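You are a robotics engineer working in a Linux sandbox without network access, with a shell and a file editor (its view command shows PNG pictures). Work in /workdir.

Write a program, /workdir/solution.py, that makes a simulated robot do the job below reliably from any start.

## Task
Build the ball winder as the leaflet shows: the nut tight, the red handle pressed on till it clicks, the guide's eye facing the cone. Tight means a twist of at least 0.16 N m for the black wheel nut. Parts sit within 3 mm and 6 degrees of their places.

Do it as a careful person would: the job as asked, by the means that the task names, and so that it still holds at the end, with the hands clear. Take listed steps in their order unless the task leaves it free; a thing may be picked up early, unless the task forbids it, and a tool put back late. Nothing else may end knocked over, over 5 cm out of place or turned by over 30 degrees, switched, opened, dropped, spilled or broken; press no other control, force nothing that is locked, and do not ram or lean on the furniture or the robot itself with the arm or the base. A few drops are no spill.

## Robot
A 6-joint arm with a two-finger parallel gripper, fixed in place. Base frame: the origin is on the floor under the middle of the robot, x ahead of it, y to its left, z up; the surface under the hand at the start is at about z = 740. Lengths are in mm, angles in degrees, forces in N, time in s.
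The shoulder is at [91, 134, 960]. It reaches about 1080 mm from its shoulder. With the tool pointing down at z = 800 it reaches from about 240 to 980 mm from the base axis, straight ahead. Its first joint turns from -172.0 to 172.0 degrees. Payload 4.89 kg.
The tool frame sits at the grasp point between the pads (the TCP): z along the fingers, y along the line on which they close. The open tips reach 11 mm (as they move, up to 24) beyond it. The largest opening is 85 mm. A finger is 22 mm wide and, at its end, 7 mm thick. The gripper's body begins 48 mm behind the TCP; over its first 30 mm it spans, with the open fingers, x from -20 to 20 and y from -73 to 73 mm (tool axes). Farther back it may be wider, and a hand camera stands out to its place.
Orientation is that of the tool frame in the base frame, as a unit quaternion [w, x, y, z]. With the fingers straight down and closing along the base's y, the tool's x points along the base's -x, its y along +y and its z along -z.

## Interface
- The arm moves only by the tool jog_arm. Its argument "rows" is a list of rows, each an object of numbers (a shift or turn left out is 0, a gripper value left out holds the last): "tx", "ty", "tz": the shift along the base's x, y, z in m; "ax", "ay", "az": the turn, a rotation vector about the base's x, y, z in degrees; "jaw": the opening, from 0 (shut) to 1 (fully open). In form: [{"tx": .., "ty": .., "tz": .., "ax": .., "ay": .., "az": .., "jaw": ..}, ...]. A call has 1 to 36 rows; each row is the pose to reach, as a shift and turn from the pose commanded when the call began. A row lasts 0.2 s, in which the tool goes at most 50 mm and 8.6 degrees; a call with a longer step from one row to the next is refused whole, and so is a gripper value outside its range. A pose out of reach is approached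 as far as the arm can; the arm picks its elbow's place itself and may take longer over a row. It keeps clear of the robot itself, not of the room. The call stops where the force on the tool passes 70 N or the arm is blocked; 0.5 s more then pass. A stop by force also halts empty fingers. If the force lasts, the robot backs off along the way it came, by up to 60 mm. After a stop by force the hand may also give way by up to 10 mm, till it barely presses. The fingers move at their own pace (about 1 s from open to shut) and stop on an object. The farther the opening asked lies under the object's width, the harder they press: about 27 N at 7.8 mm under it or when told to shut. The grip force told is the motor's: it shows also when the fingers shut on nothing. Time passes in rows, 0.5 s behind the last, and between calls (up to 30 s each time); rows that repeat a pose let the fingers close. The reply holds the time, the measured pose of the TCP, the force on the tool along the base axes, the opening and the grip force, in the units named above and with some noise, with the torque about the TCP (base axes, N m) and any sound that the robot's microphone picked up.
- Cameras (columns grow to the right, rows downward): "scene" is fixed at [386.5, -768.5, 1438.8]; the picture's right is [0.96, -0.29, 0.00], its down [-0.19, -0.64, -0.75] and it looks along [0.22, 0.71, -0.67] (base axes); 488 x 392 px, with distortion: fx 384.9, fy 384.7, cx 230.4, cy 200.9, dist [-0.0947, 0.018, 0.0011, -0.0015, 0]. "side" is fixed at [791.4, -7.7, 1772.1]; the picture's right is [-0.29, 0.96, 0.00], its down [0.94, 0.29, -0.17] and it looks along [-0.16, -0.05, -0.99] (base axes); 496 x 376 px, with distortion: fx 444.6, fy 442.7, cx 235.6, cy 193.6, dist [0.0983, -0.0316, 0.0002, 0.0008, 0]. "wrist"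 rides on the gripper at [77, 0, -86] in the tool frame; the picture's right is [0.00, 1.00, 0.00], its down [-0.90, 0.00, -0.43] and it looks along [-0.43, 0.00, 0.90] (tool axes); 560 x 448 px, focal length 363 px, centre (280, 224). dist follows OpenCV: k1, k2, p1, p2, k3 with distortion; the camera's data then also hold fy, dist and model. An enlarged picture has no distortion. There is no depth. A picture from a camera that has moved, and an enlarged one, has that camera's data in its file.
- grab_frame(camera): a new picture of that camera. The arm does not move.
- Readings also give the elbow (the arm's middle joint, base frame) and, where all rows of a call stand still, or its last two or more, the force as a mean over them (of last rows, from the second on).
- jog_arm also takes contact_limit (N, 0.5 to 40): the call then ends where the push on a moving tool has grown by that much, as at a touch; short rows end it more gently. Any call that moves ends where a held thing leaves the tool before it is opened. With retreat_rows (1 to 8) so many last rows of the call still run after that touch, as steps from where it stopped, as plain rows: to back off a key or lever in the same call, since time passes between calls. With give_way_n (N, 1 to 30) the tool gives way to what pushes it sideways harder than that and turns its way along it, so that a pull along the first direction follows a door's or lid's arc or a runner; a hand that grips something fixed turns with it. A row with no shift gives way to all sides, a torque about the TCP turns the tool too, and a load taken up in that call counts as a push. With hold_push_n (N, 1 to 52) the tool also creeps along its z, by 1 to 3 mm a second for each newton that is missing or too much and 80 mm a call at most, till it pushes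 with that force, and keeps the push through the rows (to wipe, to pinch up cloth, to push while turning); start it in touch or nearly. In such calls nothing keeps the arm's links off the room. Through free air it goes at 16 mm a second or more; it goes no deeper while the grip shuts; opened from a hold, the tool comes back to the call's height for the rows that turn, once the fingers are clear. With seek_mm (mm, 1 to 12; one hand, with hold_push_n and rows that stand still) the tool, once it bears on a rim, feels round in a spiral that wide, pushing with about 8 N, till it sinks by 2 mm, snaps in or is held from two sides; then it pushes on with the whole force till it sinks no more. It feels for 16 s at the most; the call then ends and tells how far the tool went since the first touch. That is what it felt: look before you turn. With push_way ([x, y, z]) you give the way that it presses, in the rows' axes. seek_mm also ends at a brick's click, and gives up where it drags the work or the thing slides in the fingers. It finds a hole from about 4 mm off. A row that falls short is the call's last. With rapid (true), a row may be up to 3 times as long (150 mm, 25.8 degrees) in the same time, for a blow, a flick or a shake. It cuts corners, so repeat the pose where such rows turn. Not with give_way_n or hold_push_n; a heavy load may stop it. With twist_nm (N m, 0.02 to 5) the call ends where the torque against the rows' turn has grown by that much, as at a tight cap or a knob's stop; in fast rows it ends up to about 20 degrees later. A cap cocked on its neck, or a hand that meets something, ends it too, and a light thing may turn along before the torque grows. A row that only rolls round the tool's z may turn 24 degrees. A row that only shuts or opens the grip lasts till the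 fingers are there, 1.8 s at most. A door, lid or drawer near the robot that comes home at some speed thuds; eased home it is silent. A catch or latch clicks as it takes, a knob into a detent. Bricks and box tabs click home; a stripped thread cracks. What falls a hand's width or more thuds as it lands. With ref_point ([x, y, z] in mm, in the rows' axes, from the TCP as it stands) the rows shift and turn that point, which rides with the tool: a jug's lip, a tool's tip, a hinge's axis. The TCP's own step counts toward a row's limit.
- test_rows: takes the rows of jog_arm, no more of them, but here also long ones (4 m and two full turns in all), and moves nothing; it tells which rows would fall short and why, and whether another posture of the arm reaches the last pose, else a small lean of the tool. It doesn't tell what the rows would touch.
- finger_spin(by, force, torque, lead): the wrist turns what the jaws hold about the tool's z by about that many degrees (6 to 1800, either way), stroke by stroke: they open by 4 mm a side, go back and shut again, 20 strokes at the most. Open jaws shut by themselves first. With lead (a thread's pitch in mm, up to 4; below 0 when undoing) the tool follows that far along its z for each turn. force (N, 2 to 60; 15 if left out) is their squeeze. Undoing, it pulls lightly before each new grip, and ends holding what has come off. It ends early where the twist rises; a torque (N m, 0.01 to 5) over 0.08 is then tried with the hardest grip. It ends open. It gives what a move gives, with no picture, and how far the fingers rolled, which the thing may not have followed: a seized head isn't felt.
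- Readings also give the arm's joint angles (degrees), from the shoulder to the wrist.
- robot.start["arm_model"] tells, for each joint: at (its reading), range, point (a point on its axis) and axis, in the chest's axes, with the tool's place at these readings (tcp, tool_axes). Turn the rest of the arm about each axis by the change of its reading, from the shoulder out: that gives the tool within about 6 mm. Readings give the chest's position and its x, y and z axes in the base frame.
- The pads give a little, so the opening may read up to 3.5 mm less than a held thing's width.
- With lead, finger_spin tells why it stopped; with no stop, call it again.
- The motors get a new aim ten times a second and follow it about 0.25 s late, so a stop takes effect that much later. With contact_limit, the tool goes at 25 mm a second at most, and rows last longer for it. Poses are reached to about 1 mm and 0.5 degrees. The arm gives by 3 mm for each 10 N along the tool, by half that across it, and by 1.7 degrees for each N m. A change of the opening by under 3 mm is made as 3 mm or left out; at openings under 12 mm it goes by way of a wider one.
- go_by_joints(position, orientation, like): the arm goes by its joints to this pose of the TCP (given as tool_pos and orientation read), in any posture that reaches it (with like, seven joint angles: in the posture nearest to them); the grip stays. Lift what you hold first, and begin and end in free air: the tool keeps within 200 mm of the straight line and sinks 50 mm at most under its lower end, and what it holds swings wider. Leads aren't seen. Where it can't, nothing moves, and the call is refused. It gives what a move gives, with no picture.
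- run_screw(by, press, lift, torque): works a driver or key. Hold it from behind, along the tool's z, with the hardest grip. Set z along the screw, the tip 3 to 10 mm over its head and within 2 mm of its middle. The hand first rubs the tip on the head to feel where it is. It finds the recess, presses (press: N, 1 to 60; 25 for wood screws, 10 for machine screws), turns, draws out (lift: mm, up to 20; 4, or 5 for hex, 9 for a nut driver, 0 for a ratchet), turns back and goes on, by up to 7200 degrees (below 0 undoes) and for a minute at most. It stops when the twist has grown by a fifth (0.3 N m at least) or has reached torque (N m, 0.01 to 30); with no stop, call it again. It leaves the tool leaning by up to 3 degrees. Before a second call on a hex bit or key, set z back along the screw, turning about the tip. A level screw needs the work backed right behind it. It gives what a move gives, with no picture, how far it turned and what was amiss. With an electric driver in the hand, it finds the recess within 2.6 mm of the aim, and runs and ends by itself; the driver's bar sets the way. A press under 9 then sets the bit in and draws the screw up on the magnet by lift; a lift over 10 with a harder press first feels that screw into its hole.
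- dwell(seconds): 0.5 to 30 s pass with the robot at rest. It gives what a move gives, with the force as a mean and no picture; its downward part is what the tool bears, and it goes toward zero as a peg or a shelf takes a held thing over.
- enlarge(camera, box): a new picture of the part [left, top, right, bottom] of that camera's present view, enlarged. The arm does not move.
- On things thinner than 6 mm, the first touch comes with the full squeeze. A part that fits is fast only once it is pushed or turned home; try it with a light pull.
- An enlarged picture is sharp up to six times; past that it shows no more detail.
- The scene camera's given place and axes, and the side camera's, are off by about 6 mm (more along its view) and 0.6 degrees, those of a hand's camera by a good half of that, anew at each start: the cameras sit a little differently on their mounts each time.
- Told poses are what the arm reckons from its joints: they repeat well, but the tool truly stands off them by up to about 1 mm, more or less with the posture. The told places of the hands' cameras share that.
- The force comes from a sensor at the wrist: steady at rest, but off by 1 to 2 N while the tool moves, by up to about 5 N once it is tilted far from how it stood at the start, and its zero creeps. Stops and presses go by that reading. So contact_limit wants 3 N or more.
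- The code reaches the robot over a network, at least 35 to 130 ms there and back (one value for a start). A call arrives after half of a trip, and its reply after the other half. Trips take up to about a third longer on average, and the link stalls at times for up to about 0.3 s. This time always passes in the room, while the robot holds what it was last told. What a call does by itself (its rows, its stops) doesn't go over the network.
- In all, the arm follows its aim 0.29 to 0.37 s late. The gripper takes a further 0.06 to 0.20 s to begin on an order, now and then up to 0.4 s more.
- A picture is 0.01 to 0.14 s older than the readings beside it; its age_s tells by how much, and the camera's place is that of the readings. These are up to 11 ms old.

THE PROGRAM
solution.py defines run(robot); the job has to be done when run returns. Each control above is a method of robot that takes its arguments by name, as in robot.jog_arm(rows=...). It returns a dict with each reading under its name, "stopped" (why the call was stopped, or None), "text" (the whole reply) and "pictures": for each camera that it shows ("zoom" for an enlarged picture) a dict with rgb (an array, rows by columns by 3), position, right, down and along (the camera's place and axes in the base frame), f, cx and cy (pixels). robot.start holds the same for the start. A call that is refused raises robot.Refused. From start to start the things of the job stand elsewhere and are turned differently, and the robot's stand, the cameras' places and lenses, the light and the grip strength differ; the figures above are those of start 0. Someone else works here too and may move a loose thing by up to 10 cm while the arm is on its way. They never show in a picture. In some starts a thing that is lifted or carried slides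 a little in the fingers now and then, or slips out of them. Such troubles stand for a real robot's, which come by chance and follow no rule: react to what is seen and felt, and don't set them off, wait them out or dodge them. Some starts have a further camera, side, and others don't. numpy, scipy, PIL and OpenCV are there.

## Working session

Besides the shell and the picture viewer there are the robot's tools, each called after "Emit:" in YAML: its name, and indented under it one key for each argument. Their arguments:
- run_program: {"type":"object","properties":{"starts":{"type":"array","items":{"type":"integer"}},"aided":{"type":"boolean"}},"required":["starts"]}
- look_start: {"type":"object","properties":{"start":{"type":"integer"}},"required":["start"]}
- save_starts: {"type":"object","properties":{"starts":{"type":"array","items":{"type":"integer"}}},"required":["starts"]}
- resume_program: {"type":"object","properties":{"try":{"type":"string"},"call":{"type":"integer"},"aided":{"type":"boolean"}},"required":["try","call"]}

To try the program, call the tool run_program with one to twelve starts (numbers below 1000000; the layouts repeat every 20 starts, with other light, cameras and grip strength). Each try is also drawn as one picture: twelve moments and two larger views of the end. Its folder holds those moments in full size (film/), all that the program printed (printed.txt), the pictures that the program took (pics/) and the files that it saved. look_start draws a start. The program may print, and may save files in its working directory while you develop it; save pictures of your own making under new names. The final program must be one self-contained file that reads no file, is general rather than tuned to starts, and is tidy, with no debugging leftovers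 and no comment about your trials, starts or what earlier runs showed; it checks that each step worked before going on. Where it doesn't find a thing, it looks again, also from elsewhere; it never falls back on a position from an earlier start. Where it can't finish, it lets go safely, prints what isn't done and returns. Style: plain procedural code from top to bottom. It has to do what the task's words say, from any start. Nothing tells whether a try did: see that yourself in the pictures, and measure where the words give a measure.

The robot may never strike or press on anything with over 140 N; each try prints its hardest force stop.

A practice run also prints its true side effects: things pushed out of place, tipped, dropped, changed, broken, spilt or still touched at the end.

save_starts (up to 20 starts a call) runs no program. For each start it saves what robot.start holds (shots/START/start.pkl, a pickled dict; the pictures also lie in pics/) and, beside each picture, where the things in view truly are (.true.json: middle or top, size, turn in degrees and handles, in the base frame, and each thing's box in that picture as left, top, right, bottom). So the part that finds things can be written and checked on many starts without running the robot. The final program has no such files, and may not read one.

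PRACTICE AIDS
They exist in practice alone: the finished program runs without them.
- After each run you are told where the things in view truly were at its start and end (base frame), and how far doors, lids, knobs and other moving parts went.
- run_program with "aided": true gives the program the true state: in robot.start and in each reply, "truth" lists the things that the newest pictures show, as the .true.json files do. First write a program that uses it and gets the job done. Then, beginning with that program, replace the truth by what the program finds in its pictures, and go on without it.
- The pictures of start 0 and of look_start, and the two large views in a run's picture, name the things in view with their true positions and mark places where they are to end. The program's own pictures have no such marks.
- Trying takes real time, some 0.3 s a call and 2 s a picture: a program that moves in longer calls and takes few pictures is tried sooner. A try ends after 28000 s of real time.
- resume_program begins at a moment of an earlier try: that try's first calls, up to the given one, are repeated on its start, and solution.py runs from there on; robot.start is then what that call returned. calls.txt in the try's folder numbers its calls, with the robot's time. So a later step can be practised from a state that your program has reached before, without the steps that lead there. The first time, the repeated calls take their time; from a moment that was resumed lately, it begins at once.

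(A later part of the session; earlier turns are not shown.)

```bash
cd /workdir; cat src/e_see.py src/f_find.py
```

```text
# ---------------------------------------------------------------- looking


def make_view(world, picture, on_hand):
    rgb, f = picture["rgb"], picture["f"]
    middle = np.array([picture["cx"], picture["cy"]]) - 0.5
    if "dist" in picture:
        lens = np.array([[f, 0, middle[0]], [0, picture.get("fy", f), middle[1]], [0, 0, 1]])
        plain = np.array([[f, 0, middle[0]], [0, f, middle[1]], [0, 0, 1]])
        rgb = cv2.undistort(rgb, lens, np.asarray(picture["dist"], float), None, plain)
    told = shift(*picture["position"])
    told[:3, :3] = Rotation.from_matrix(np.column_stack([picture[k] for k in ("right", "down", "along")])).as_matrix()
    view = {"rgb": rgb, "f": f, "middle": middle, "size": np.array(rgb.shape[1::-1]), "told": told, "eye": told,
            "lab": cv2.cvtColor(rgb.astype(np.float32) / 255, cv2.COLOR_RGB2Lab) * np.float32([1, 1.5, 1.5]),
            "slopes": {}, "covers": []}
    if on_hand:
        view["eye"] = told @ world["mount"]
        view["covers"] = [(finger_shape(world["width"]), inverse(CAMERA @ world["mount"]), world["blur"])]
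        # The camera's told places are the frame of work; the arm's readings are brought into line with them.
        tool = told @ inverse(CAMERA)
        world["looks"] += 1
        change = (tool - world["tool"])[:3, 3] * max(1 / world["looks"], 0.15)
        world.update(tool=tool, aim=shift(*change) @ world["aim"], offset=world["offset"] + change)
    return view


def picture(world, camera="wrist"):
    return make_view(world, world["robot"].grab_frame(camera=camera)["pictures"][camera], camera == "wrist")


def close_up(world, points, margin):
    """An enlarged picture from the hand that holds these points (base frame) and a margin (mm) round them."""
    lens = world["lens"]
    ahead = carry(inverse(world["tool"] @ CAMERA @ world["mount"]), points)
    place = pixels(lens, ahead)
    half = np.ptp(place, axis=0) / 2 + margin * lens["f"] / max(ahead[:, 2].min(), 50.0)
    half = max((half / lens["size"]).max(), 0.1) * lens["size"]
    if half[0] > 0.42 * lens["size"][0]:
        return picture(world)
    centre = np.clip((place.min(0) + place.max(0)) / 2, half, lens["size"] - half)
    box = [float(value) for value in (*(centre - half), *(centre + half))]
    return make_view(world, world["robot"].enlarge(camera="wrist", box=box)["pictures"]["zoom"], True)


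def look_from(world, point, distance, slants=(25.5, 12, 0, 38, 50), headings=None):
    """Bring the hand's camera to where it looks at the point, slanted by the first angle that can be reached."""
    things, choices = obstacles(world), []
    for rank, slant in enumerate(slants):
        for heading in np.arange(0, 360, 15.0) if headings is None else headings:
            tool = turn(heading * Z) @ turn((25.5 - slant) * Y) @ DOWN
            tool[:3, 3] = point - carry(tool @ CAMERA, distance * Z)
            effort = 400 * rank + abs(wrist_roll(tool) - wrist_roll(world["aim"]))
            choices.append((effort + 0.3 * abs(wrist_roll(tool)), tool))
    for _, tool in sorted(choices, key=lambda choice: choice[0]):
        if min(clearance(world, tool, world["width"], things)) > 25:
            travel(world, tool)
            return True
    return False


def on_level(view, place, height):
    """The point at this height that a pixel shows."""
    ray = np.append((np.asarray(place) - view["middle"]) / view["f"], 1.0) @ view["eye"][:3, :3].T
    return view["eye"][:3, 3] + ray * (height - view["eye"][2, 3]) / min(ray[2], -1e-3)


def silhouette(view, thing, pose, corner=(0, 0), size=None):
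    """Mask of a thing at a pose in the camera's frame."""
    width, height = view["size"] if size is None else size
    mask = np.zeros((height, width), np.uint8)
    ahead = carry(pose, thing["points"])
    flat = np.clip(pixels(view, ahead) - corner, -8000, 8000)
    for span in thing["solids"]:
        if (ahead[span, 2] > 1).any():
            cv2.fillConvexPoly(mask, cv2.convexHull((flat[span] * 8).astype(np.int32)), 1, shift=3)
    return mask


def grown(mask, radius):
    side = 2 * int(np.ceil(radius)) + 1
    return cv2.dilate(mask.astype(np.uint8), cv2.getStructuringElement(cv2.MORPH_ELLIPSE, (side, side)))


def colour_maps(view):
    """For each colour of the kit, how likely each pixel has it."""
    if "colours" not in view:
        logs = np.log(cv2.GaussianBlur(view["rgb"].astype(np.float32), (0, 0), 0.7) + 4)
        tones = np.dstack([logs[..., 0] - logs[..., 1], logs[..., 2] - logs[..., 1], logs[..., 1]])
        green = (tones[..., 0] < 0.03) & (tones[..., 1] < -0.1) & (tones[..., 2] > 3.6)
        bench = np.median(tones[green], axis=0) if green.sum() > 200 else np.float32([-0.06, -0.3, 4.9])
        odds = {name: sum(np.exp(-0.5 * np.minimum((((tones - bench - mean) / spread) ** 2).sum(2), 60))
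                          for mean, spread in modes) for name, modes in COLOURS.items()}
        odds["glare"] = np.clip((view["rgb"][..., :2].min(2) - 225.0) / 20, 0, 1) * np.clip(3 * (tones[..., 2] - bench[2]) - 0.6, 0, 1)
        total = sum(odds.values()) + 1e-4
        view["colours"] = {name: (value / total).astype(np.float32) for name, value in odds.items()}
    return view["colours"]


def bench_area(view):
    """Mask of the bench top, with all that stands on it."""
    green = cv2.morphologyEx((colour_maps(view)["bench"] > 0.5).astype(np.uint8), cv2.MORPH_OPEN, np.ones((5, 5)))
    count, labels, stats, _ = cv2.connectedComponentsWithStats(green)
    area = np.zeros_like(green)
    if count > 1:
        large = np.isin(labels, 1 + np.flatnonzero(stats[1:, 4] > 0.1 * stats[1:, 4].max()))
        cv2.fillConvexPoly(area, cv2.convexHull(cv2.findNonZero(large.astype(np.uint8))), 1)
    return area


def blobs(view, mask, height, least_area):
    """Middles (base frame, at this height) of the mask's patches of at least that many square mm, largest first."""
    mask = cv2.morphologyEx(mask.astype(np.uint8), cv2.MORPH_OPEN, np.ones((3, 3)))
    count, _, stats, centres = cv2.connectedComponentsWithStats(mask)
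    found = []
    for k in 1 + np.argsort(-stats[1:count, 4]):
        point = on_level(view, centres[k], height)
        if stats[k, 4] * (carry(inverse(view["eye"]), point)[2] / view["f"]) ** 2 > least_area:
            found.append(point)
    return found


def match(view, thing, pose, likely, known, reach):
    """Shift a thing on its level, by up to reach mm, to where it best covers the likely pixels; pose and score."""
    seen = inverse(view["eye"]) @ pose
    centre = carry(seen, thing["middle"])
    if centre[2] < 60:
        return pose, 0.0
    scale = view["f"] / centre[2]
    band, reach = max(2.0, 4 * scale), int(reach * scale) + 2
    flat = pixels(view, carry(seen, thing["points"]))
    corner = np.floor(flat.min(0) - band - 1).astype(int)
    size = np.minimum(np.ceil(flat.max(0) + band + 1).astype(int) - corner, 900)
    inside = silhouette(view, thing, seen, corner, size)
    around = grown(inside, band) - inside
    window = np.float32([[1, 0, reach - corner[0]], [0, 1, reach - corner[1]]])
    likely, known = (cv2.warpAffine(np.float32(image), window, tuple(int(n) for n in size + 2 * reach))
                     for image in (likely * known, known))
    means = []
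    for mask in (np.float32(inside), np.float32(around)):
        weight = cv2.matchTemplate(known, mask, cv2.TM_CCORR)
        means.append(cv2.matchTemplate(likely, mask, cv2.TM_CCORR) / np.maximum(weight, 0.7 * mask.sum() + 1))
    _, score, _, best = cv2.minMaxLoc(means[0] - means[1])
    middle = carry(pose, thing["middle"])
    return shift(*on_level(view, pixels(view, centre) + best - reach, middle[2]) - middle) @ pose, score


def resting(thing, attitude, point, level):
    """Pose of a thing with this attitude, its middle over the point, lying on the level."""
    middle = carry(attitude, thing["middle"])
    return shift(point[0] - middle[0], point[1] - middle[1], level - carry(attitude, thing["points"])[:, 2].min()) @ attitude


def best_match(view, thing, attitudes, point, level, likely, known, reach):
    pose, _ = max((match(view, thing, resting(thing, attitude, point, level), likely, known, reach)
                   for attitude in attitudes), key=lambda result: result[1])
    return match(view, thing, pose, likely, known, 6)


def unhidden(view, things=()):
    """Mask of the pixels that neither the fingers nor the given things take up."""
    covers = [(thing, pose) for thing, pose, _ in view["covers"]]
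    covers += [(thing, inverse(view["eye"]) @ pose) for thing, pose in things]
    mask = np.zeros(view["size"][::-1], np.uint8)
    for k, (thing, pose) in enumerate(covers):
        mask |= grown(silhouette(view, thing, pose), 14 if k < len(view["covers"]) else 2)
    return 1 - mask


def spot_board(world, view):
    """Rough pose of the board in a picture, or None; which end is which stays open."""
    likely, known = colour_maps(view)["teak"] + colour_maps(view)["walnut"], unhidden(view)
    attitudes = [turn(heading * Z) for heading in range(0, 180, 6)]
    results = [best_match(view, BOARD, attitudes, point, world["bench"] + rise, likely, known, 60)
               for point in blobs(view, (likely > 0.5) * bench_area(view) * known, world["bench"] + 15, 6000)[:4]
               for rise in (-14, 0, 14)]
    pose, score = max(results, key=lambda result: result[1], default=(None, 0.0))
    return pose if score > 0.5 else None


def spot_leaflet(world, view):
    """Pose of the leaflet, which stands facing the board, or None.  Goes by its lower edge and its sides."""
    slope = np.array([132, 0, 265]) / 296.0
    edge = [(y * Y, slope) for y in np.linspace(-200, 200, 21)]
    edge += [(210 * side * Y + up * slope, -side * Y) for side in (1, -1) for up in np.linspace(10, 130, 7)]
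    probes = np.array([[point + sign * gap * inward for point, inward in edge for gap in (4, 12, 30)] for sign in (1, -1)])
    probes[1, :, 2] = np.maximum(probes[1, :, 2], 0)
    known = np.pad(unhidden(view, [(BOARD, world["board"])])[1:-1, 1:-1], 1)
    green = colour_maps(view)["bench"]
    draws = np.random.default_rng(0).uniform(-1, 1, (2500, 3))
    draws[0] = 0
    best, most = None, 0.45
    for side in (0, 180):
        pose = shift(z=world["bench"] - world["board"][2, 3]) @ world["board"] @ turn(side * Z) @ shift(200)
        for spread in ((140, 200, 15), (30, 40, 6), (8, 10, 2)):
            poses = np.array([pose @ shift(x, y) @ turn(a * Z) for x, y, a in draws * spread])
            seen = inverse(view["eye"]) @ poses
            inner, outer = (pixels(view, np.einsum("hij,nj->hni", seen[:, :3, :3], points) + seen[:, None, :3, 3])
                            for points in probes)
            scores = (sample((1 - green) * known, inner) * sample(green * known, outer)).mean(1)
            pose = poses[scores.argmax()]
        if scores.max() > most:
            best, most = pose, scores.max()
    return best


# ---------------------------------------------------------------- finding the things


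def find_board(world):
    """Find the board and the leaflet from above; the fixed cameras tell where to look first."""
    points = [np.array([650 * np.cos(a), 650 * np.sin(a), world["bench"]]) for a in np.radians([0, 40, 80, -40, -80])]
    for camera in ("side", "scene"):
        if camera in world["robot"].start["pictures"]:
            pose = spot_board(world, picture(world, camera))
            if pose is not None:
                points = [pose[:3, 3], pose[:3, 3] + 70 * pose[:3, 0], pose[:3, 3] - 70 * pose[:3, 0]] + points
    for point in points:
        if not look_from(world, point, 520, (12, 0, 25.5)):
            continue
        view = picture(world)
        pose = spot_board(world, view)
        if pose is None:
            continue
        zoom = close_up(world, carry(pose, BOARD["points"]), 15)
        pose = refine(BOARD, zoom, pose, (4, 4, 6, 0, 0, 1.5))[0]
        pose, quality = max((refine(FITTINGS, zoom, pose @ turn(end * Z), (1, 1, 0, 0, 0, 0.3)) for end in (0, 180)),
                            key=lambda result: result[1])
        if quality > 0.45:
            error = pose[2, 3] - world["bench"] - BOARD_HEIGHT
            world.update(board=shift(z=-error) @ pose, mount=world["mount"] @ shift(z=error))
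            world["leaflet"] = spot_leaflet(world, view)
            if world["leaflet"] is not None:
                world["sights"].append(view)
                return
    raise Trouble("the board with its leaflet is not to be seen")


def measure_board(world, distance, headings):
    """Look at the board from several sides; fit its place and the camera's seat on the hand to all such pictures."""
    board, views = world["board"], world["sights"]
    for heading in np.array(headings) + bearing(board[:3, 3] - SHOULDER):
        if any(look_from(world, carry(board, -10 * Y), distance + more, [25.5], heading + np.array([0, 15, -15]))
               for more in (0, 40, 80)):
            views.append(picture(world))

    def placing(x, view):
        return inverse(view["told"] @ nudge(x[:6])) @ board @ shift(*x[6:8]) @ turn(x[8] * Z)

    x, quality = fine_fit(BOARD, views, placing, np.array([5, 5, 8, 0.5, 0.5, 0.5, 5, 5, 1]), lambda view: view["covers"],
                          np.append(world["mount"][:3, 3], np.zeros(6)), (8, 6, 5, 4, 3, 2, 1.5, 1, 0.7, 0.5, 0.5))
    trace("calibration", x, quality, len(views))
    if len(views) < 3 or quality < 0.5:
        raise Trouble("the board can't be measured")
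    world.update(board=board @ shift(*x[6:8]) @ turn(x[8] * Z), mount=nudge(x[:6]), blur=world["blur"] * 0.45)


def in_the_way(world, but=None):
    """Shapes and poses of the known things that may hide another."""
    things = [thing for thing in world["loose"] + list(world["built"].values()) if thing is not but]
    return [(SHAPES[thing["kind"]], thing["pose"]) for thing in things] + [(LEAFLET, world["leaflet"])]


def missing(world):
    kinds = [kind for kind, _, _ in STEPS.values()] + ["offcut"]
    for thing in world["loose"] + list(world["built"].values()) + ([world["held"]] if world["held"] else []):
        kinds.remove(thing["kind"])
    return kinds


def level_at(world, point):
    """Height of what a thing would lie on at this point."""
    x, y, _ = carry(inverse(world["board"]), point)
    if "wheel" in world["built"] and np.hypot(x, y - WHEEL_PIN) < 70:
        return world["built"]["wheel"]["pose"][2, 3] + 13
    return world["board"][2, 3] if abs(x) < 60 and abs(y) < 140 else world["bench"]


def likeness(view, kind):
    return sum(colour_maps(view)[colour] for colour in PARTS[kind]["colours"])


def attitudes(kind, rest, step):
    if PARTS[kind]["round"] and abs(rest[2, 2]) > 0.99:
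        return [rest]
    return [turn(heading * Z) @ rest for heading in range(0, 360, step)]


def turn_wheel(view, pose, others):
    """The wheel's pose, turned so that its crank pin lies on the picture's edges."""
    covers, scores = covers_in(view, others), []
    for angle in range(0, 360, 2):
        seen = inverse(view["eye"]) @ pose @ turn(angle * Z)
        points, normal = outline(CRANK_PIN, seen, view, covers)
        blur = float(np.clip(round(0.6 * view["f"] / seen[2, 3]), 1, 6))
        power = contrast(view, pixels(view, carry(seen, points)), normal, blur) if len(points) > 12 else np.zeros(1)
        scores.append((power / (power + 20.0)).mean())
    return refine(CRANK_PIN, view, pose @ turn(2 * np.argmax(scores) * Z), (0.2, 0.2, 0, 0, 0, 1.5), pose, others)


def examine(world, kind, point, rests):
    """Pose of a part near this point, from a close picture, and how well it fits."""
    thing, level, others = SHAPES[kind], level_at(world, point), in_the_way(world)
    reach = thing["radius"] + 8
    view = close_up(world, point + block(-reach, reach, -reach, reach, 0, 0), 0)
    likely, known = likeness(view, kind), unhidden(view, others)
    best = (None, 0.0)
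    for rest in rests:
        rough = [best_match(view, thing, [attitude], point, level, likely, known, 25)
                 for attitude in attitudes(kind, rest, 360 if kind == "wheel" else 20)]
        for pose, score in rough:
            if score > max(0.25, 0.8 * max(result[1] for result in rough)):
                pose, quality = refine(thing, view, pose, (2, 2, 0, 0, 0, 0 if len(rough) == 1 else 7), others=others)
                best = max(best, (pose, quality), key=lambda result: result[1])
        if best[1] > 0.75:
            break
    if kind == "wheel" and best[0] is not None:
        pose, quality = turn_wheel(view, best[0], others)
        return pose, min(quality, best[1])
    return best


def climb(thing, views, maps, point):
    """Poses near the point that lay the thing's surface on the likely pixels of all views, the best first."""
    rng = np.random.default_rng(0)
    cloud = rng.uniform(thing["points"].min(0), thing["points"].max(0), (20000, 3))
    skin = cloud[np.abs(distances(thing, cloud) + 0.6) < 0.6][:100] - thing["middle"]

    def cover(points, blur):
        total = 0.0
        for view, likely in zip(views, maps):
            back = inverse(view["eye"])
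            soft = cv2.GaussianBlur(likely, (0, 0), blur * view["f"] / carry(back, point)[2])
            total += sample(soft, pixels(view, carry(back, points))).mean(-1)
        return total

    middles = point + rng.uniform((-30, -30, -20), (30, 30, 70), (8000, 3))
    middles = np.tile(middles[cover(middles[:, None], thing["radius"] / 4).argmax()], (160, 1))
    turns, climbers = Rotation.random(160, rng).as_matrix(), np.arange(160)
    for step in np.geomspace(thing["radius"] / 4, 0.4, 24):
        draws = rng.normal(0, step, (12, 160, 6))
        draws[0] = 0
        spins = Rotation.from_rotvec(draws[..., 3:].reshape(-1, 3) * 1.5 / thing["radius"]).as_matrix()
        turns, middles = spins.reshape(12, 160, 3, 3) @ turns, middles + 0.6 * draws[..., :3]
        scores = cover(skin @ turns.swapaxes(2, 3) + middles[..., None, :], 0.4 + step / 3)
        turns, middles = turns[scores.argmax(0), climbers], middles[scores.argmax(0), climbers]
    poses = np.tile(np.eye(4), (160, 1, 1))
    poses[:, :3, :3], poses[:, :3, 3] = turns, middles - turns @ thing["middle"]
    return poses[np.argsort(-scores.max(0))]


def fit_freely(world, kind, views, point):
    """Pose of a part that may lie any way near the point, from several views, and how well it fits."""
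    thing, others = SHAPES[kind], in_the_way(world) + [(BOARD, world["board"])]
    starts = []
    for pose in climb(thing, views, [likeness(view, kind) * unhidden(view) for view in views], point):
        axes = (2,) if PARTS[kind]["round"] or kind == "wheel" else (0, 2)
        if all(max(angle_between(pose[:3, k], other[:3, k]) for k in axes) > 12 for other in starts):
            starts.append(pose)
    best = (None, 0.0)
    for start in starts[:14]:
        def moved(x):
            return start @ shift(*thing["middle"]) @ nudge(x) @ shift(*-thing["middle"])

        x, quality = fine_fit(thing, views, lambda x, view: inverse(view["eye"]) @ moved(x), np.array([4, 4, 4, 10, 10, 10]),
                              lambda view: covers_in(view, others), reaches=(3, 2, 1.5, 1, 0.7, 0.5, 0.5))
        best = max(best, (moved(x), quality), key=lambda result: result[1])
    pose, quality = best
    if kind == "bush" and quality and pose[2, 2] < 0:
        pose = pose @ shift(z=2 * thing["middle"][2]) @ turn(180 * X)
    if kind == "wheel" and quality:
        pose = turn_wheel(views[-1], pose, others)[0]
    return pose, quality


def locate(world, kind, point):
    """Look at a part from several sides, and add it to the known things, however it lies."""
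    reach, views = SHAPES[kind]["radius"] + 22, []
    for heading in bearing(point - SHOULDER) + np.array([-120, -40, 40, 120]):
        if look_from(world, point, 190 + reach, (25.5, 38, 12), heading + np.array([0, 15, -15])):
            views.append(close_up(world, point + block(-reach, reach, -reach, reach, -10, 30), 0))
    pose, quality = fit_freely(world, kind, views, point) if len(views) > 1 else (None, 0.0)
    trace("located", kind, len(views), point, pose, quality)
    if quality > 0.55:
        world["loose"].append({"kind": kind, "pose": pose})


def take_stock(world):
    """Take a picture; forget the parts that are gone from their places and add those that are newly seen."""
    view, unclear = picture(world), []
    for thing in list(world["loose"]):
        known = unhidden(view, in_the_way(world, thing))
        inside = silhouette(view, SHAPES[thing["kind"]], inverse(view["eye"]) @ thing["pose"])
        if in_frame(view, thing) and (inside * known).sum() > 0.85 * inside.sum():
            core = cv2.erode(inside, np.ones((3, 3))) * known > 0
            if (colour_maps(view)["bench"][core] > 0.6).mean() > 0.3:
                forget(world, thing)
    for kind in sorted(missing(world), key=lambda kind: -SHAPES[kind]["radius"]):
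        thing, likely = SHAPES[kind], likeness(view, kind)
        known = unhidden(view, in_the_way(world, None if kind == "guide" else world["built"].get("wheel")))
        rests = PARTS[kind]["rests"][:None if world["ready"] else 1]
        found = []
        for point in blobs(view, (likely > 0.5) * known * bench_area(view), world["bench"] + thing["middle"][2], 100)[:8]:
            found.append(best_match(view, thing, [a for rest in rests for a in attitudes(kind, rest, 30)], point,
                                    level_at(world, point), likely, known, 0.6 * thing["radius"] + 8))
        for pose, score in sorted(found, key=lambda result: -result[1])[:3]:
            if score > 0.3 and in_frame(view, {"kind": kind, "pose": pose}):
                point = carry(pose, thing["middle"])
                pose, quality = examine(world, kind, point, rests)
                trace("examined", kind, round(score, 2), round(quality, 2), pose)
                if quality > (0.8 if world["ready"] else 0.55):
                    world["loose"].append({"kind": kind, "pose": pose})
                    break
                unclear.append((score, kind, point))
    for _, kind, point in sorted(unclear, key=lambda entry: -entry[0]):
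        if world["ready"] and kind != "offcut" and kind in missing(world):
            locate(world, kind, point)
    return view


def in_frame(view, thing):
    ahead = carry(inverse(view["eye"]) @ thing["pose"], SHAPES[thing["kind"]]["points"])
    place = pixels(view, ahead)
    return bool((ahead[:, 2] > 60).all() and ((place > 0) & (place < view["size"])).all(1).mean() > 0.9)


def is_loose(world, thing):
    return any(other is thing for other in world["loose"])


def forget(world, thing):
    world["loose"] = [other for other in world["loose"] if other is not thing]


def bench_point(world, behind, along):
    """The point on the bench so far behind the board's middle, seen from the robot, and so far along the board."""
    away = np.sign(world["board"][:3, 0] @ (world["board"][:3, 3] - SHOULDER))
    return carry(world["board"], [away * behind, along, -BOARD_HEIGHT])


def survey(world, first):
    """Look at this point from above, then over the bench from one place after the other, till all parts are known."""
    places = [(0, 0), (0, -300), (0, 300), (-220, -300), (-220, 300), (150, -330), (150, 330), (-250, 0), (80, 0),
              (-100, -560), (-100, 560)]
    points = [first] + sorted((bench_point(world, x, y) for x, y in places), key=lambda p: np.linalg.norm(p - first))
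    set_jaw(world, OPEN)
    for slants, distance in (((0, 12, 25.5), 520), ((25.5, 12, 38), 400)):
        for count, point in enumerate(points):
            if look_from(world, point, distance, slants):
                take_stock(world)
                if not missing(world) or missing(world) == ["offcut"] and (count > 6 or slants[0] or world["ready"]):
                    return


def look_again(world, thing):
    """Refit a loose thing from where the hand is; tells whether it is still there."""
    kind, others = thing["kind"], in_the_way(world, thing) + [(FITTINGS, world["board"])]
    view = close_up(world, carry(thing["pose"], SHAPES[kind]["points"]), 7)
    turning = 0 if kind == "wheel" or PARTS[kind]["round"] and abs(thing["pose"][2, 2]) > 0.98 else 3
    pose, quality = refine(SHAPES[kind], view, thing["pose"], (2.5, 2.5, 0, 0, 0, turning), others=others)
    if kind == "wheel":
        pose = refine(CRANK_PIN, view, pose, (0.1, 0.1, 0, 0, 0, 1.5), pose, others)[0]
    trace("look again", kind, (pose - thing["pose"])[:3, 3], pose, quality)
    if quality > 0.55:
        thing["pose"] = pose
    return quality > 0.55
```

```bash
cd /workdir; cat src/g_grip.py
```

```text
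# ---------------------------------------------------------------- gripping
# A grip is the tool's pose in a part's frame: spun round the part's axis, then leant over sideways.

LEANS = (0, -15, 15, -30, 30, -45, 45, -60, 60, -90, 90, -135, 135)
# The nut is turned about the tool's axis, and the handle's side has to be in the camera's view.
FITTING_LEANS = {"nut": (0,), "handle": (0, -15, -30, -45, -60, -90, 90)}


def tilt_of(pose):
    return angle_between(pose[:3, 2], Z)


@functools.lru_cache(maxsize=1024)
def leant_grip(kind, spin, lean, tilts):
    """The grip that bears on most of a part, with the tips clear of what it rests on at these tilts; and on how much."""
    part, points = PARTS[kind], carry(turn(-spin * Z), SHAPES[kind]["points"])
    tool = turn(lean * Y) @ DOWN
    across, along = tool[:3, 0], tool[:3, 2]
    tips = np.stack(np.meshgrid(np.arange(-24, 24.1, 0.5), 0.0, np.arange(-12, 90, 0.5)), -1).reshape(-1, 3)
    for tilt in tilts:
        up = carry(turn(np.copysign(tilt, lean) * Y), Z)
        floor = part["zone"][0] if tilt == 0 else (points @ up).min() + 2.2
        tips = tips[tips @ up - 11 * abs(across @ up) >= floor - 0.01]
    heights = np.arange(0.5, points[:, 2].max())
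    zone = (part["zone"][0] < heights) & (heights < part["zone"][1])
    wide = distances(SHAPES[kind], carry(turn(spin * Z), np.outer(heights, Z) + (part["width"] / 2 + 0.8) * Y)) < 0
    axis = np.outer(heights, Z) - tips[:, None]
    aside, deep = np.abs(axis @ across), -axis @ along
    on_pad = np.tanh(np.maximum(np.minimum(11 - aside, np.minimum(deep, 36 - deep)), 0) / 2)
    borne = on_pad[:, zone].sum(1) - 4 * ((aside < 13.5) & (deep > 0))[:, wide].sum(1) - 0.001 * np.abs(tips[:, 0])
    return shift(*tips[borne.argmax()]) @ tool @ shift(z=-tip_reach(part["width"])), borne.max()


def way_in(kind, grip):
    """How far the tool has to draw back along its axis to be clear of the part."""
    ahead = carry(inverse(grip), SHAPES[kind]["points"])
    return tip_reach(PARTS[kind]["width"]) - ahead[np.abs(ahead[:, 0]) < 25, 2].min() + 14


def hand_room(world, kind, pose, grip, opening, things, rise):
    """Least gap round the hand as it comes to a part or leaves it, and as it lifts or lowers the part."""
    tool, width = pose @ grip, PARTS[kind]["width"]
    if abs(tool[2, 1]) > 0.36 or tool[2, 2] > -0.45:
        return -1.0
    own, back = things + [(SHAPES[kind], pose)], way_in(kind, grip)
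    gap, low = clearance(world, tool, opening, own)
    if min(gap, low) < 0.8:
        return -1.0
    gaps = [gap] + [clearance(world, tool @ shift(z=-share * back), opening, own)[0] for share in (0.25, 0.6, 1)]
    gaps += [clearance(world, shift(*share * rise) @ tool, width, things)[0] for share in (0, 0.5, 1)]
    return min(gaps)


def plan_grip(world, thing, seat, rise, leans=LEANS):
    """The most upright grip that can take the thing up and lower it onto the seat; None if there is none."""
    kind, things = thing["kind"], obstacles(world, thing)
    part = PARTS[kind]
    spins = range(0, 360, 90 if kind == "guide" else 15)
    tilts = [tilt_of(pose) for pose in (thing["pose"], seat)]
    rests = tuple(0 if tilt < 25 else round(tilt) for tilt in tilts)
    others = [(SHAPES[other["kind"]], other["pose"]) for other in world["loose"] if other is not thing]
    if min(room_left(placed(shift(*share * rise) @ seat, filling(SHAPES[kind])), others) for share in (0, 0.5, 1)) < 2:
        return None

    def merit(pose, grip, opening, way):
        gap = hand_room(world, kind, pose, grip, opening, things, way)
        return -np.inf if gap < 1.2 else min(gap, 4.0) - abs(wrist_roll(pose @ grip)) / 200

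    def cost(lean):
        """Steep grips are best; leant to its own side, the camera sees a part end on."""
        return max(abs(tilt - abs(lean)) for tilt in tilts) / 20 + 0.8 * (15 < lean < 90)

    best = (-np.inf, None)
    for lean in sorted(leans, key=cost):
        if best[0] > 3.5 - cost(lean) or cost(lean) > 3.9:
            break
        leant = [leant_grip(kind, spin % 180 if kind == "guide" else 0, lean, rests) for spin in spins]
        grips = [turn(spin * Z) @ grip for spin, (grip, _) in zip(spins, leant)]
        ends = [merit(seat, grip, part["width"] + 9, rise) - max(5 - borne, 0) if borne > 1.5 else -np.inf
                for grip, (_, borne) in zip(grips, leant)]
        for opening, penalty in ((part["width"] + 15, 0), (part["width"] + 8, 1)):
            for k, grip in enumerate(grips):
                twins = range(len(grips)) if part["round"] else (k, k - 2) if kind == "guide" else (k,)
                end = max(twins, key=lambda twin: ends[twin])
                if ends[end] > -np.inf and abs((thing["pose"] @ grip)[2, 1]) < 0.14 + 0.2 * (kind == "guide"):
                    value = (merit(thing["pose"], grip, opening, 40 * Z) + ends[end]) / 2 - penalty - cost(lean)
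                    if value > best[0]:
                        best = (value, {"grip": grip, "opening": opening, "spin": spins[k] - spins[end], "lean": lean})
    return best[1]


def take_hold(world, thing, plan):
    """Look at a loose part once more from close by, then go in and grip it."""
    kind, grip = thing["kind"], plan["grip"]
    back = way_in(kind, grip)
    trace("PLAN", kind, plan["opening"], plan["spin"], plan["lean"], thing["pose"] @ grip)
    set_jaw(world, plan["opening"])
    travel(world, thing["pose"] @ grip @ shift(z=-back))
    there = look_again(world, thing)
    forget(world, thing)
    world["lost"] = thing["pose"][:3, 3]
    if not there:
        raise Trouble(f"the {kind} is not where it was")
    tool = thing["pose"] @ grip
    near = tool @ shift(z=8 - back)
    if follow(world, straight(world["aim"], near, 4, False) + straight(near, tool, 4), contact_limit=6)["stopped"]:
        trace("stopped", said(world["reply"]))
        slide(world, tool @ shift(z=-back))
        raise Trouble(f"the fingers met something on the way to the {kind}")
    set_jaw(world, 0)
    pose = thing["pose"] @ turn(plan["spin"] * Z)
    seat = inverse(world["tool"]) @ pose
    world["held"] = {"kind": kind, "from": pose, "grip": shift(y=-seat[1, 3]) @ seat}
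    trace("gripped", kind, world["width"], world["reply"]["gripper_force"], seat)
    if abs(world["width"] - PARTS[kind]["width"]) > 4:
        let_go(world)
        raise Trouble(f"the grip on the {kind} is wrong")


def check_grip(world):
    """Measure how the held part sits in the fingers: as it was gripped, slid down in them, or also tipped."""
    held = world["held"]
    thing = SHAPES[held["kind"]]
    points = carry(world["tool"] @ held["grip"], thing["points"])
    view = close_up(world, np.vstack([points, points - 15 * Z]), 6)
    pose, axes = world["tool"] @ held["grip"], world["tool"] @ shift(z=15)
    others = in_the_way(world) + [(BOARD, world["board"])]
    still = refine(thing, view, pose, (0.25, 0.3, 0.25, 0.2, 0.2, 0.2), axes, others, rough=False)
    slid = max((refine(thing, view, shift(z=-drop) @ pose, (0.25, 0.25, 2, 0.2, 0.2, 0.2), None, others, rough=False)
                for drop in range(-3, 25, 3)), key=lambda result: result[1])
    tipped = max((refine(thing, view, axes @ turn(angle * Y) @ inverse(axes) @ start, (4, 0.15, 4, 0.2, 5, 0.2), axes, others)
                  for start in (pose, slid[0]) for angle in (0, -10, 10, -20, 20)[:1 if slid[1] > 0.88 else None]),
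                 key=lambda result: result[1])
    for tag, (p, q) in zip(("still", "slid", "tipped"), (still, slid, tipped)):
        trace("in hand", tag, (p - pose)[:3, 3], turn_between(pose, p), q, world["width"])
    pose, quality = max(still, (slid[0], slid[1] - 0.04), (tipped[0], tipped[1] - 0.12), key=lambda result: result[1])
    if quality > 0.45:
        held["grip"] = inverse(world["tool"]) @ pose
    return quality > 0.45


def let_go(world):
    """Open the fingers and draw them back from the part."""
    held, world["held"] = world["held"], None
    set_jaw(world, max(world["width"], PARTS[held["kind"]]["width"]) + 9)
    slide(world, world["aim"] @ shift(z=-way_in(held["kind"], inverse(held["grip"]))), 12)


def set_down(world, rest):
    """Stand or lay the held part on the bench."""
    held = world["held"]
    travel(world, shift(z=28) @ rest @ inverse(held["grip"]))
    check_grip(world)
    over, end = (shift(z=z) @ rest @ inverse(held["grip"]) for z in (6, -8))
    follow(world, straight(world["aim"], over, 4, False) + straight(over, end, 2, False), contact_limit=5)
    trace("set down", inverse(rest) @ world["tool"] @ held["grip"], said(world["reply"]))
    thing = {"kind": held["kind"], "pose": rest}
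    world["lost"] = rest[:3, 3]
    let_go(world)
    if look_again(world, thing):
        world["loose"].append(thing)


def free_places(world):
    """The roomiest points of bare bench between the robot and the board, each with its room."""
    set_jaw(world, OPEN)
    if not look_from(world, bench_point(world, -190, 0), 520, (0, 12, 25.5)):
        return []
    view = take_stock(world)
    bare = cv2.medianBlur(np.uint8(colour_maps(view)["bench"] > 0.3), 5) * unhidden(view)
    room = cv2.distanceTransform(np.pad(bare[1:-1, 1:-1], 1), cv2.DIST_L2, 3) * 520 / view["f"]
    points = np.array([bench_point(world, x, y) for x in range(-260, -99, 20) for y in range(-340, 341, 20)])
    rooms = sample(room, pixels(view, carry(inverse(view["eye"]), points)))
    places = []
    for k in np.argsort(-rooms):
        if rooms[k] > 45 and all(np.linalg.norm(points[k] - point) > 110 for point, _ in places):
            places.append((points[k], rooms[k]))
    return places[:4]


def put_aside(world, thing, places, suits=lambda moved: True):
    """Move a part to the first of the free places and headings that suits; tells whether there was a way."""
    kind = thing["kind"]
    rest = lying(90) if tilt_of(thing["pose"]) > 125 else PARTS[kind]["rests"][0]
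    for point, room in places:
        for heading in bearing(point - SHOULDER) + np.array([180, 90, -90, 0]):
            moved = {"kind": kind, "pose": resting(SHAPES[kind], turn(heading * Z) @ rest, point, world["bench"])}
            plan = room > SHAPES[kind]["radius"] + 10 and plan_grip(world, thing, moved["pose"], 30 * Z)
            if plan and suits(moved):
                take_hold(world, thing, plan)
                set_down(world, moved["pose"])
                return True
    return False


def imagine(world, thing, pose):
    """The world as it would be with a loose thing at another pose, and that thing."""
    moved = dict(thing, pose=pose)
    return dict(world, loose=[moved if other is thing else other for other in world["loose"]]), moved


def can_grip(world, thing):
    return plan_grip(world, thing, thing["pose"], 0 * Z) is not None


def neighbours(world, poses, reach):
    """The loose parts within reach of any of these poses, the nearest first."""
    gaps = [(min(np.linalg.norm((thing["pose"] - pose)[:2, 3]) for pose in poses), k) for k, thing in enumerate(world["loose"])]
    return [world["loose"][k] for gap, k in sorted(gaps) if gap < reach and world["loose"][k]["kind"] != "offcut"]


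def clear_seat(world, thing, seat):
    """Put aside a part that could not be gripped any more once this one is fitted; tells whether one was moved."""
    after, _ = imagine(world, thing, seat)
    for other in neighbours(world, [seat], SHAPES[thing["kind"]]["radius"] + 90):
        if other is not thing and not can_grip(after, other) and can_grip(world, other):
            places = free_places(world)
            return not is_loose(world, other) or not is_loose(world, thing) or put_aside(world, other, places)
    return False


def tips_over(world, point, gap):
    """The roomiest pose that holds the shut finger tips so far over a point; None if there is no room."""
    things, choices = obstacles(world), []
    for axis in [-Z] + [carry(turn(heading * Z) @ turn(25 * Y), -Z) for heading in range(0, 360, 45)]:
        for roll in range(-150, 151, 30):
            tool = rolled_tool(point + gap * Z - tip_reach(0) * axis, axis, roll)
            room = min(clearance(world, tool, 0, things)[0], 6)
            choices.append((room - 0.005 * abs(roll) - 25 * (1 + axis[2]) if room > 2 else -np.inf, tool))
    merit, tool = max(choices, key=lambda choice: choice[0])
    return tool if merit > -np.inf else None


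def touch(world, point, reach=8.0):
    """Lower the shut finger tips onto something at this point; its height, or None if they meet nothing."""
    tool = tips_over(world, point, reach)
    if tool is None:
        return None
    set_jaw(world, 0)
    travel(world, tool)
    return world["tool"][2, 3] - tip_reach(0) if feel(world, shift(z=-2 * reach) @ tool, 4, 1.5) else None


def drag(world, thing):
    """Press the finger tips on a part that can't be gripped, and draw it to where it can; tells whether there was a way."""
    body, things = SHAPES[thing["kind"]], obstacles(world, thing)
    spheres = placed(thing["pose"], filling(body))
    column = carry(thing["pose"], body["middle"]) + np.outer(np.arange(70, 0, -0.5), Z)
    top = column[np.maximum(distances(body, carry(inverse(thing["pose"]), column)), 0).argmin()]
    ways = [carry(turn(heading * Z), length * X) for length in (30, 55) for heading in range(0, 360, 30)]
    rooms = [[room_left(placed(shift(*share * way), spheres), things) for share in (0, 0.3, 0.6, 1)] for way in ways]
    for room, way in sorted(zip(rooms, ways), key=lambda pair: np.linalg.norm(pair[1]) - 2 * pair[0][-1])[:8]:
        after, moved = imagine(world, thing, shift(*way) @ thing["pose"])
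        if min(room) > min(room[0], 0) - 1 and can_grip(after, moved) and touch(world, top, 12.0) is not None:
            forget(world, thing)
            world["lost"] = top
            follow(world, straight(world["aim"], shift(*way) @ world["aim"], 3), hold_push_n=6, push_way=[0, 0, -1])
            trace("dragged", way, said(world["reply"]))
            slide(world, shift(z=40) @ world["aim"], 8)
            return True
    return False


def make_room(world, thing, seat, rise, leans):
    """Move the part, or else a neighbour of it or of its seat, so that the part can be fitted."""
    places = free_places(world)

    def suits(moved):
        return tilt_of(thing["pose"]) > 125 or plan_grip(*imagine(world, thing, moved["pose"]), seat, rise, leans)

    if not is_loose(world, thing) or put_aside(world, thing, places, suits):
        return
    others = [other for other in neighbours(world, [thing["pose"], seat], 200) if other is not thing]
    if not can_grip(dict(world, loose=[thing]), thing) and drag(world, thing):
        return
    if not any(put_aside(world, other, places) for other in others):
        if not any(not can_grip(world, other) and drag(world, other) for other in [thing] + others):
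            raise Trouble(f"there is no way to grip the {thing['kind']}")
```

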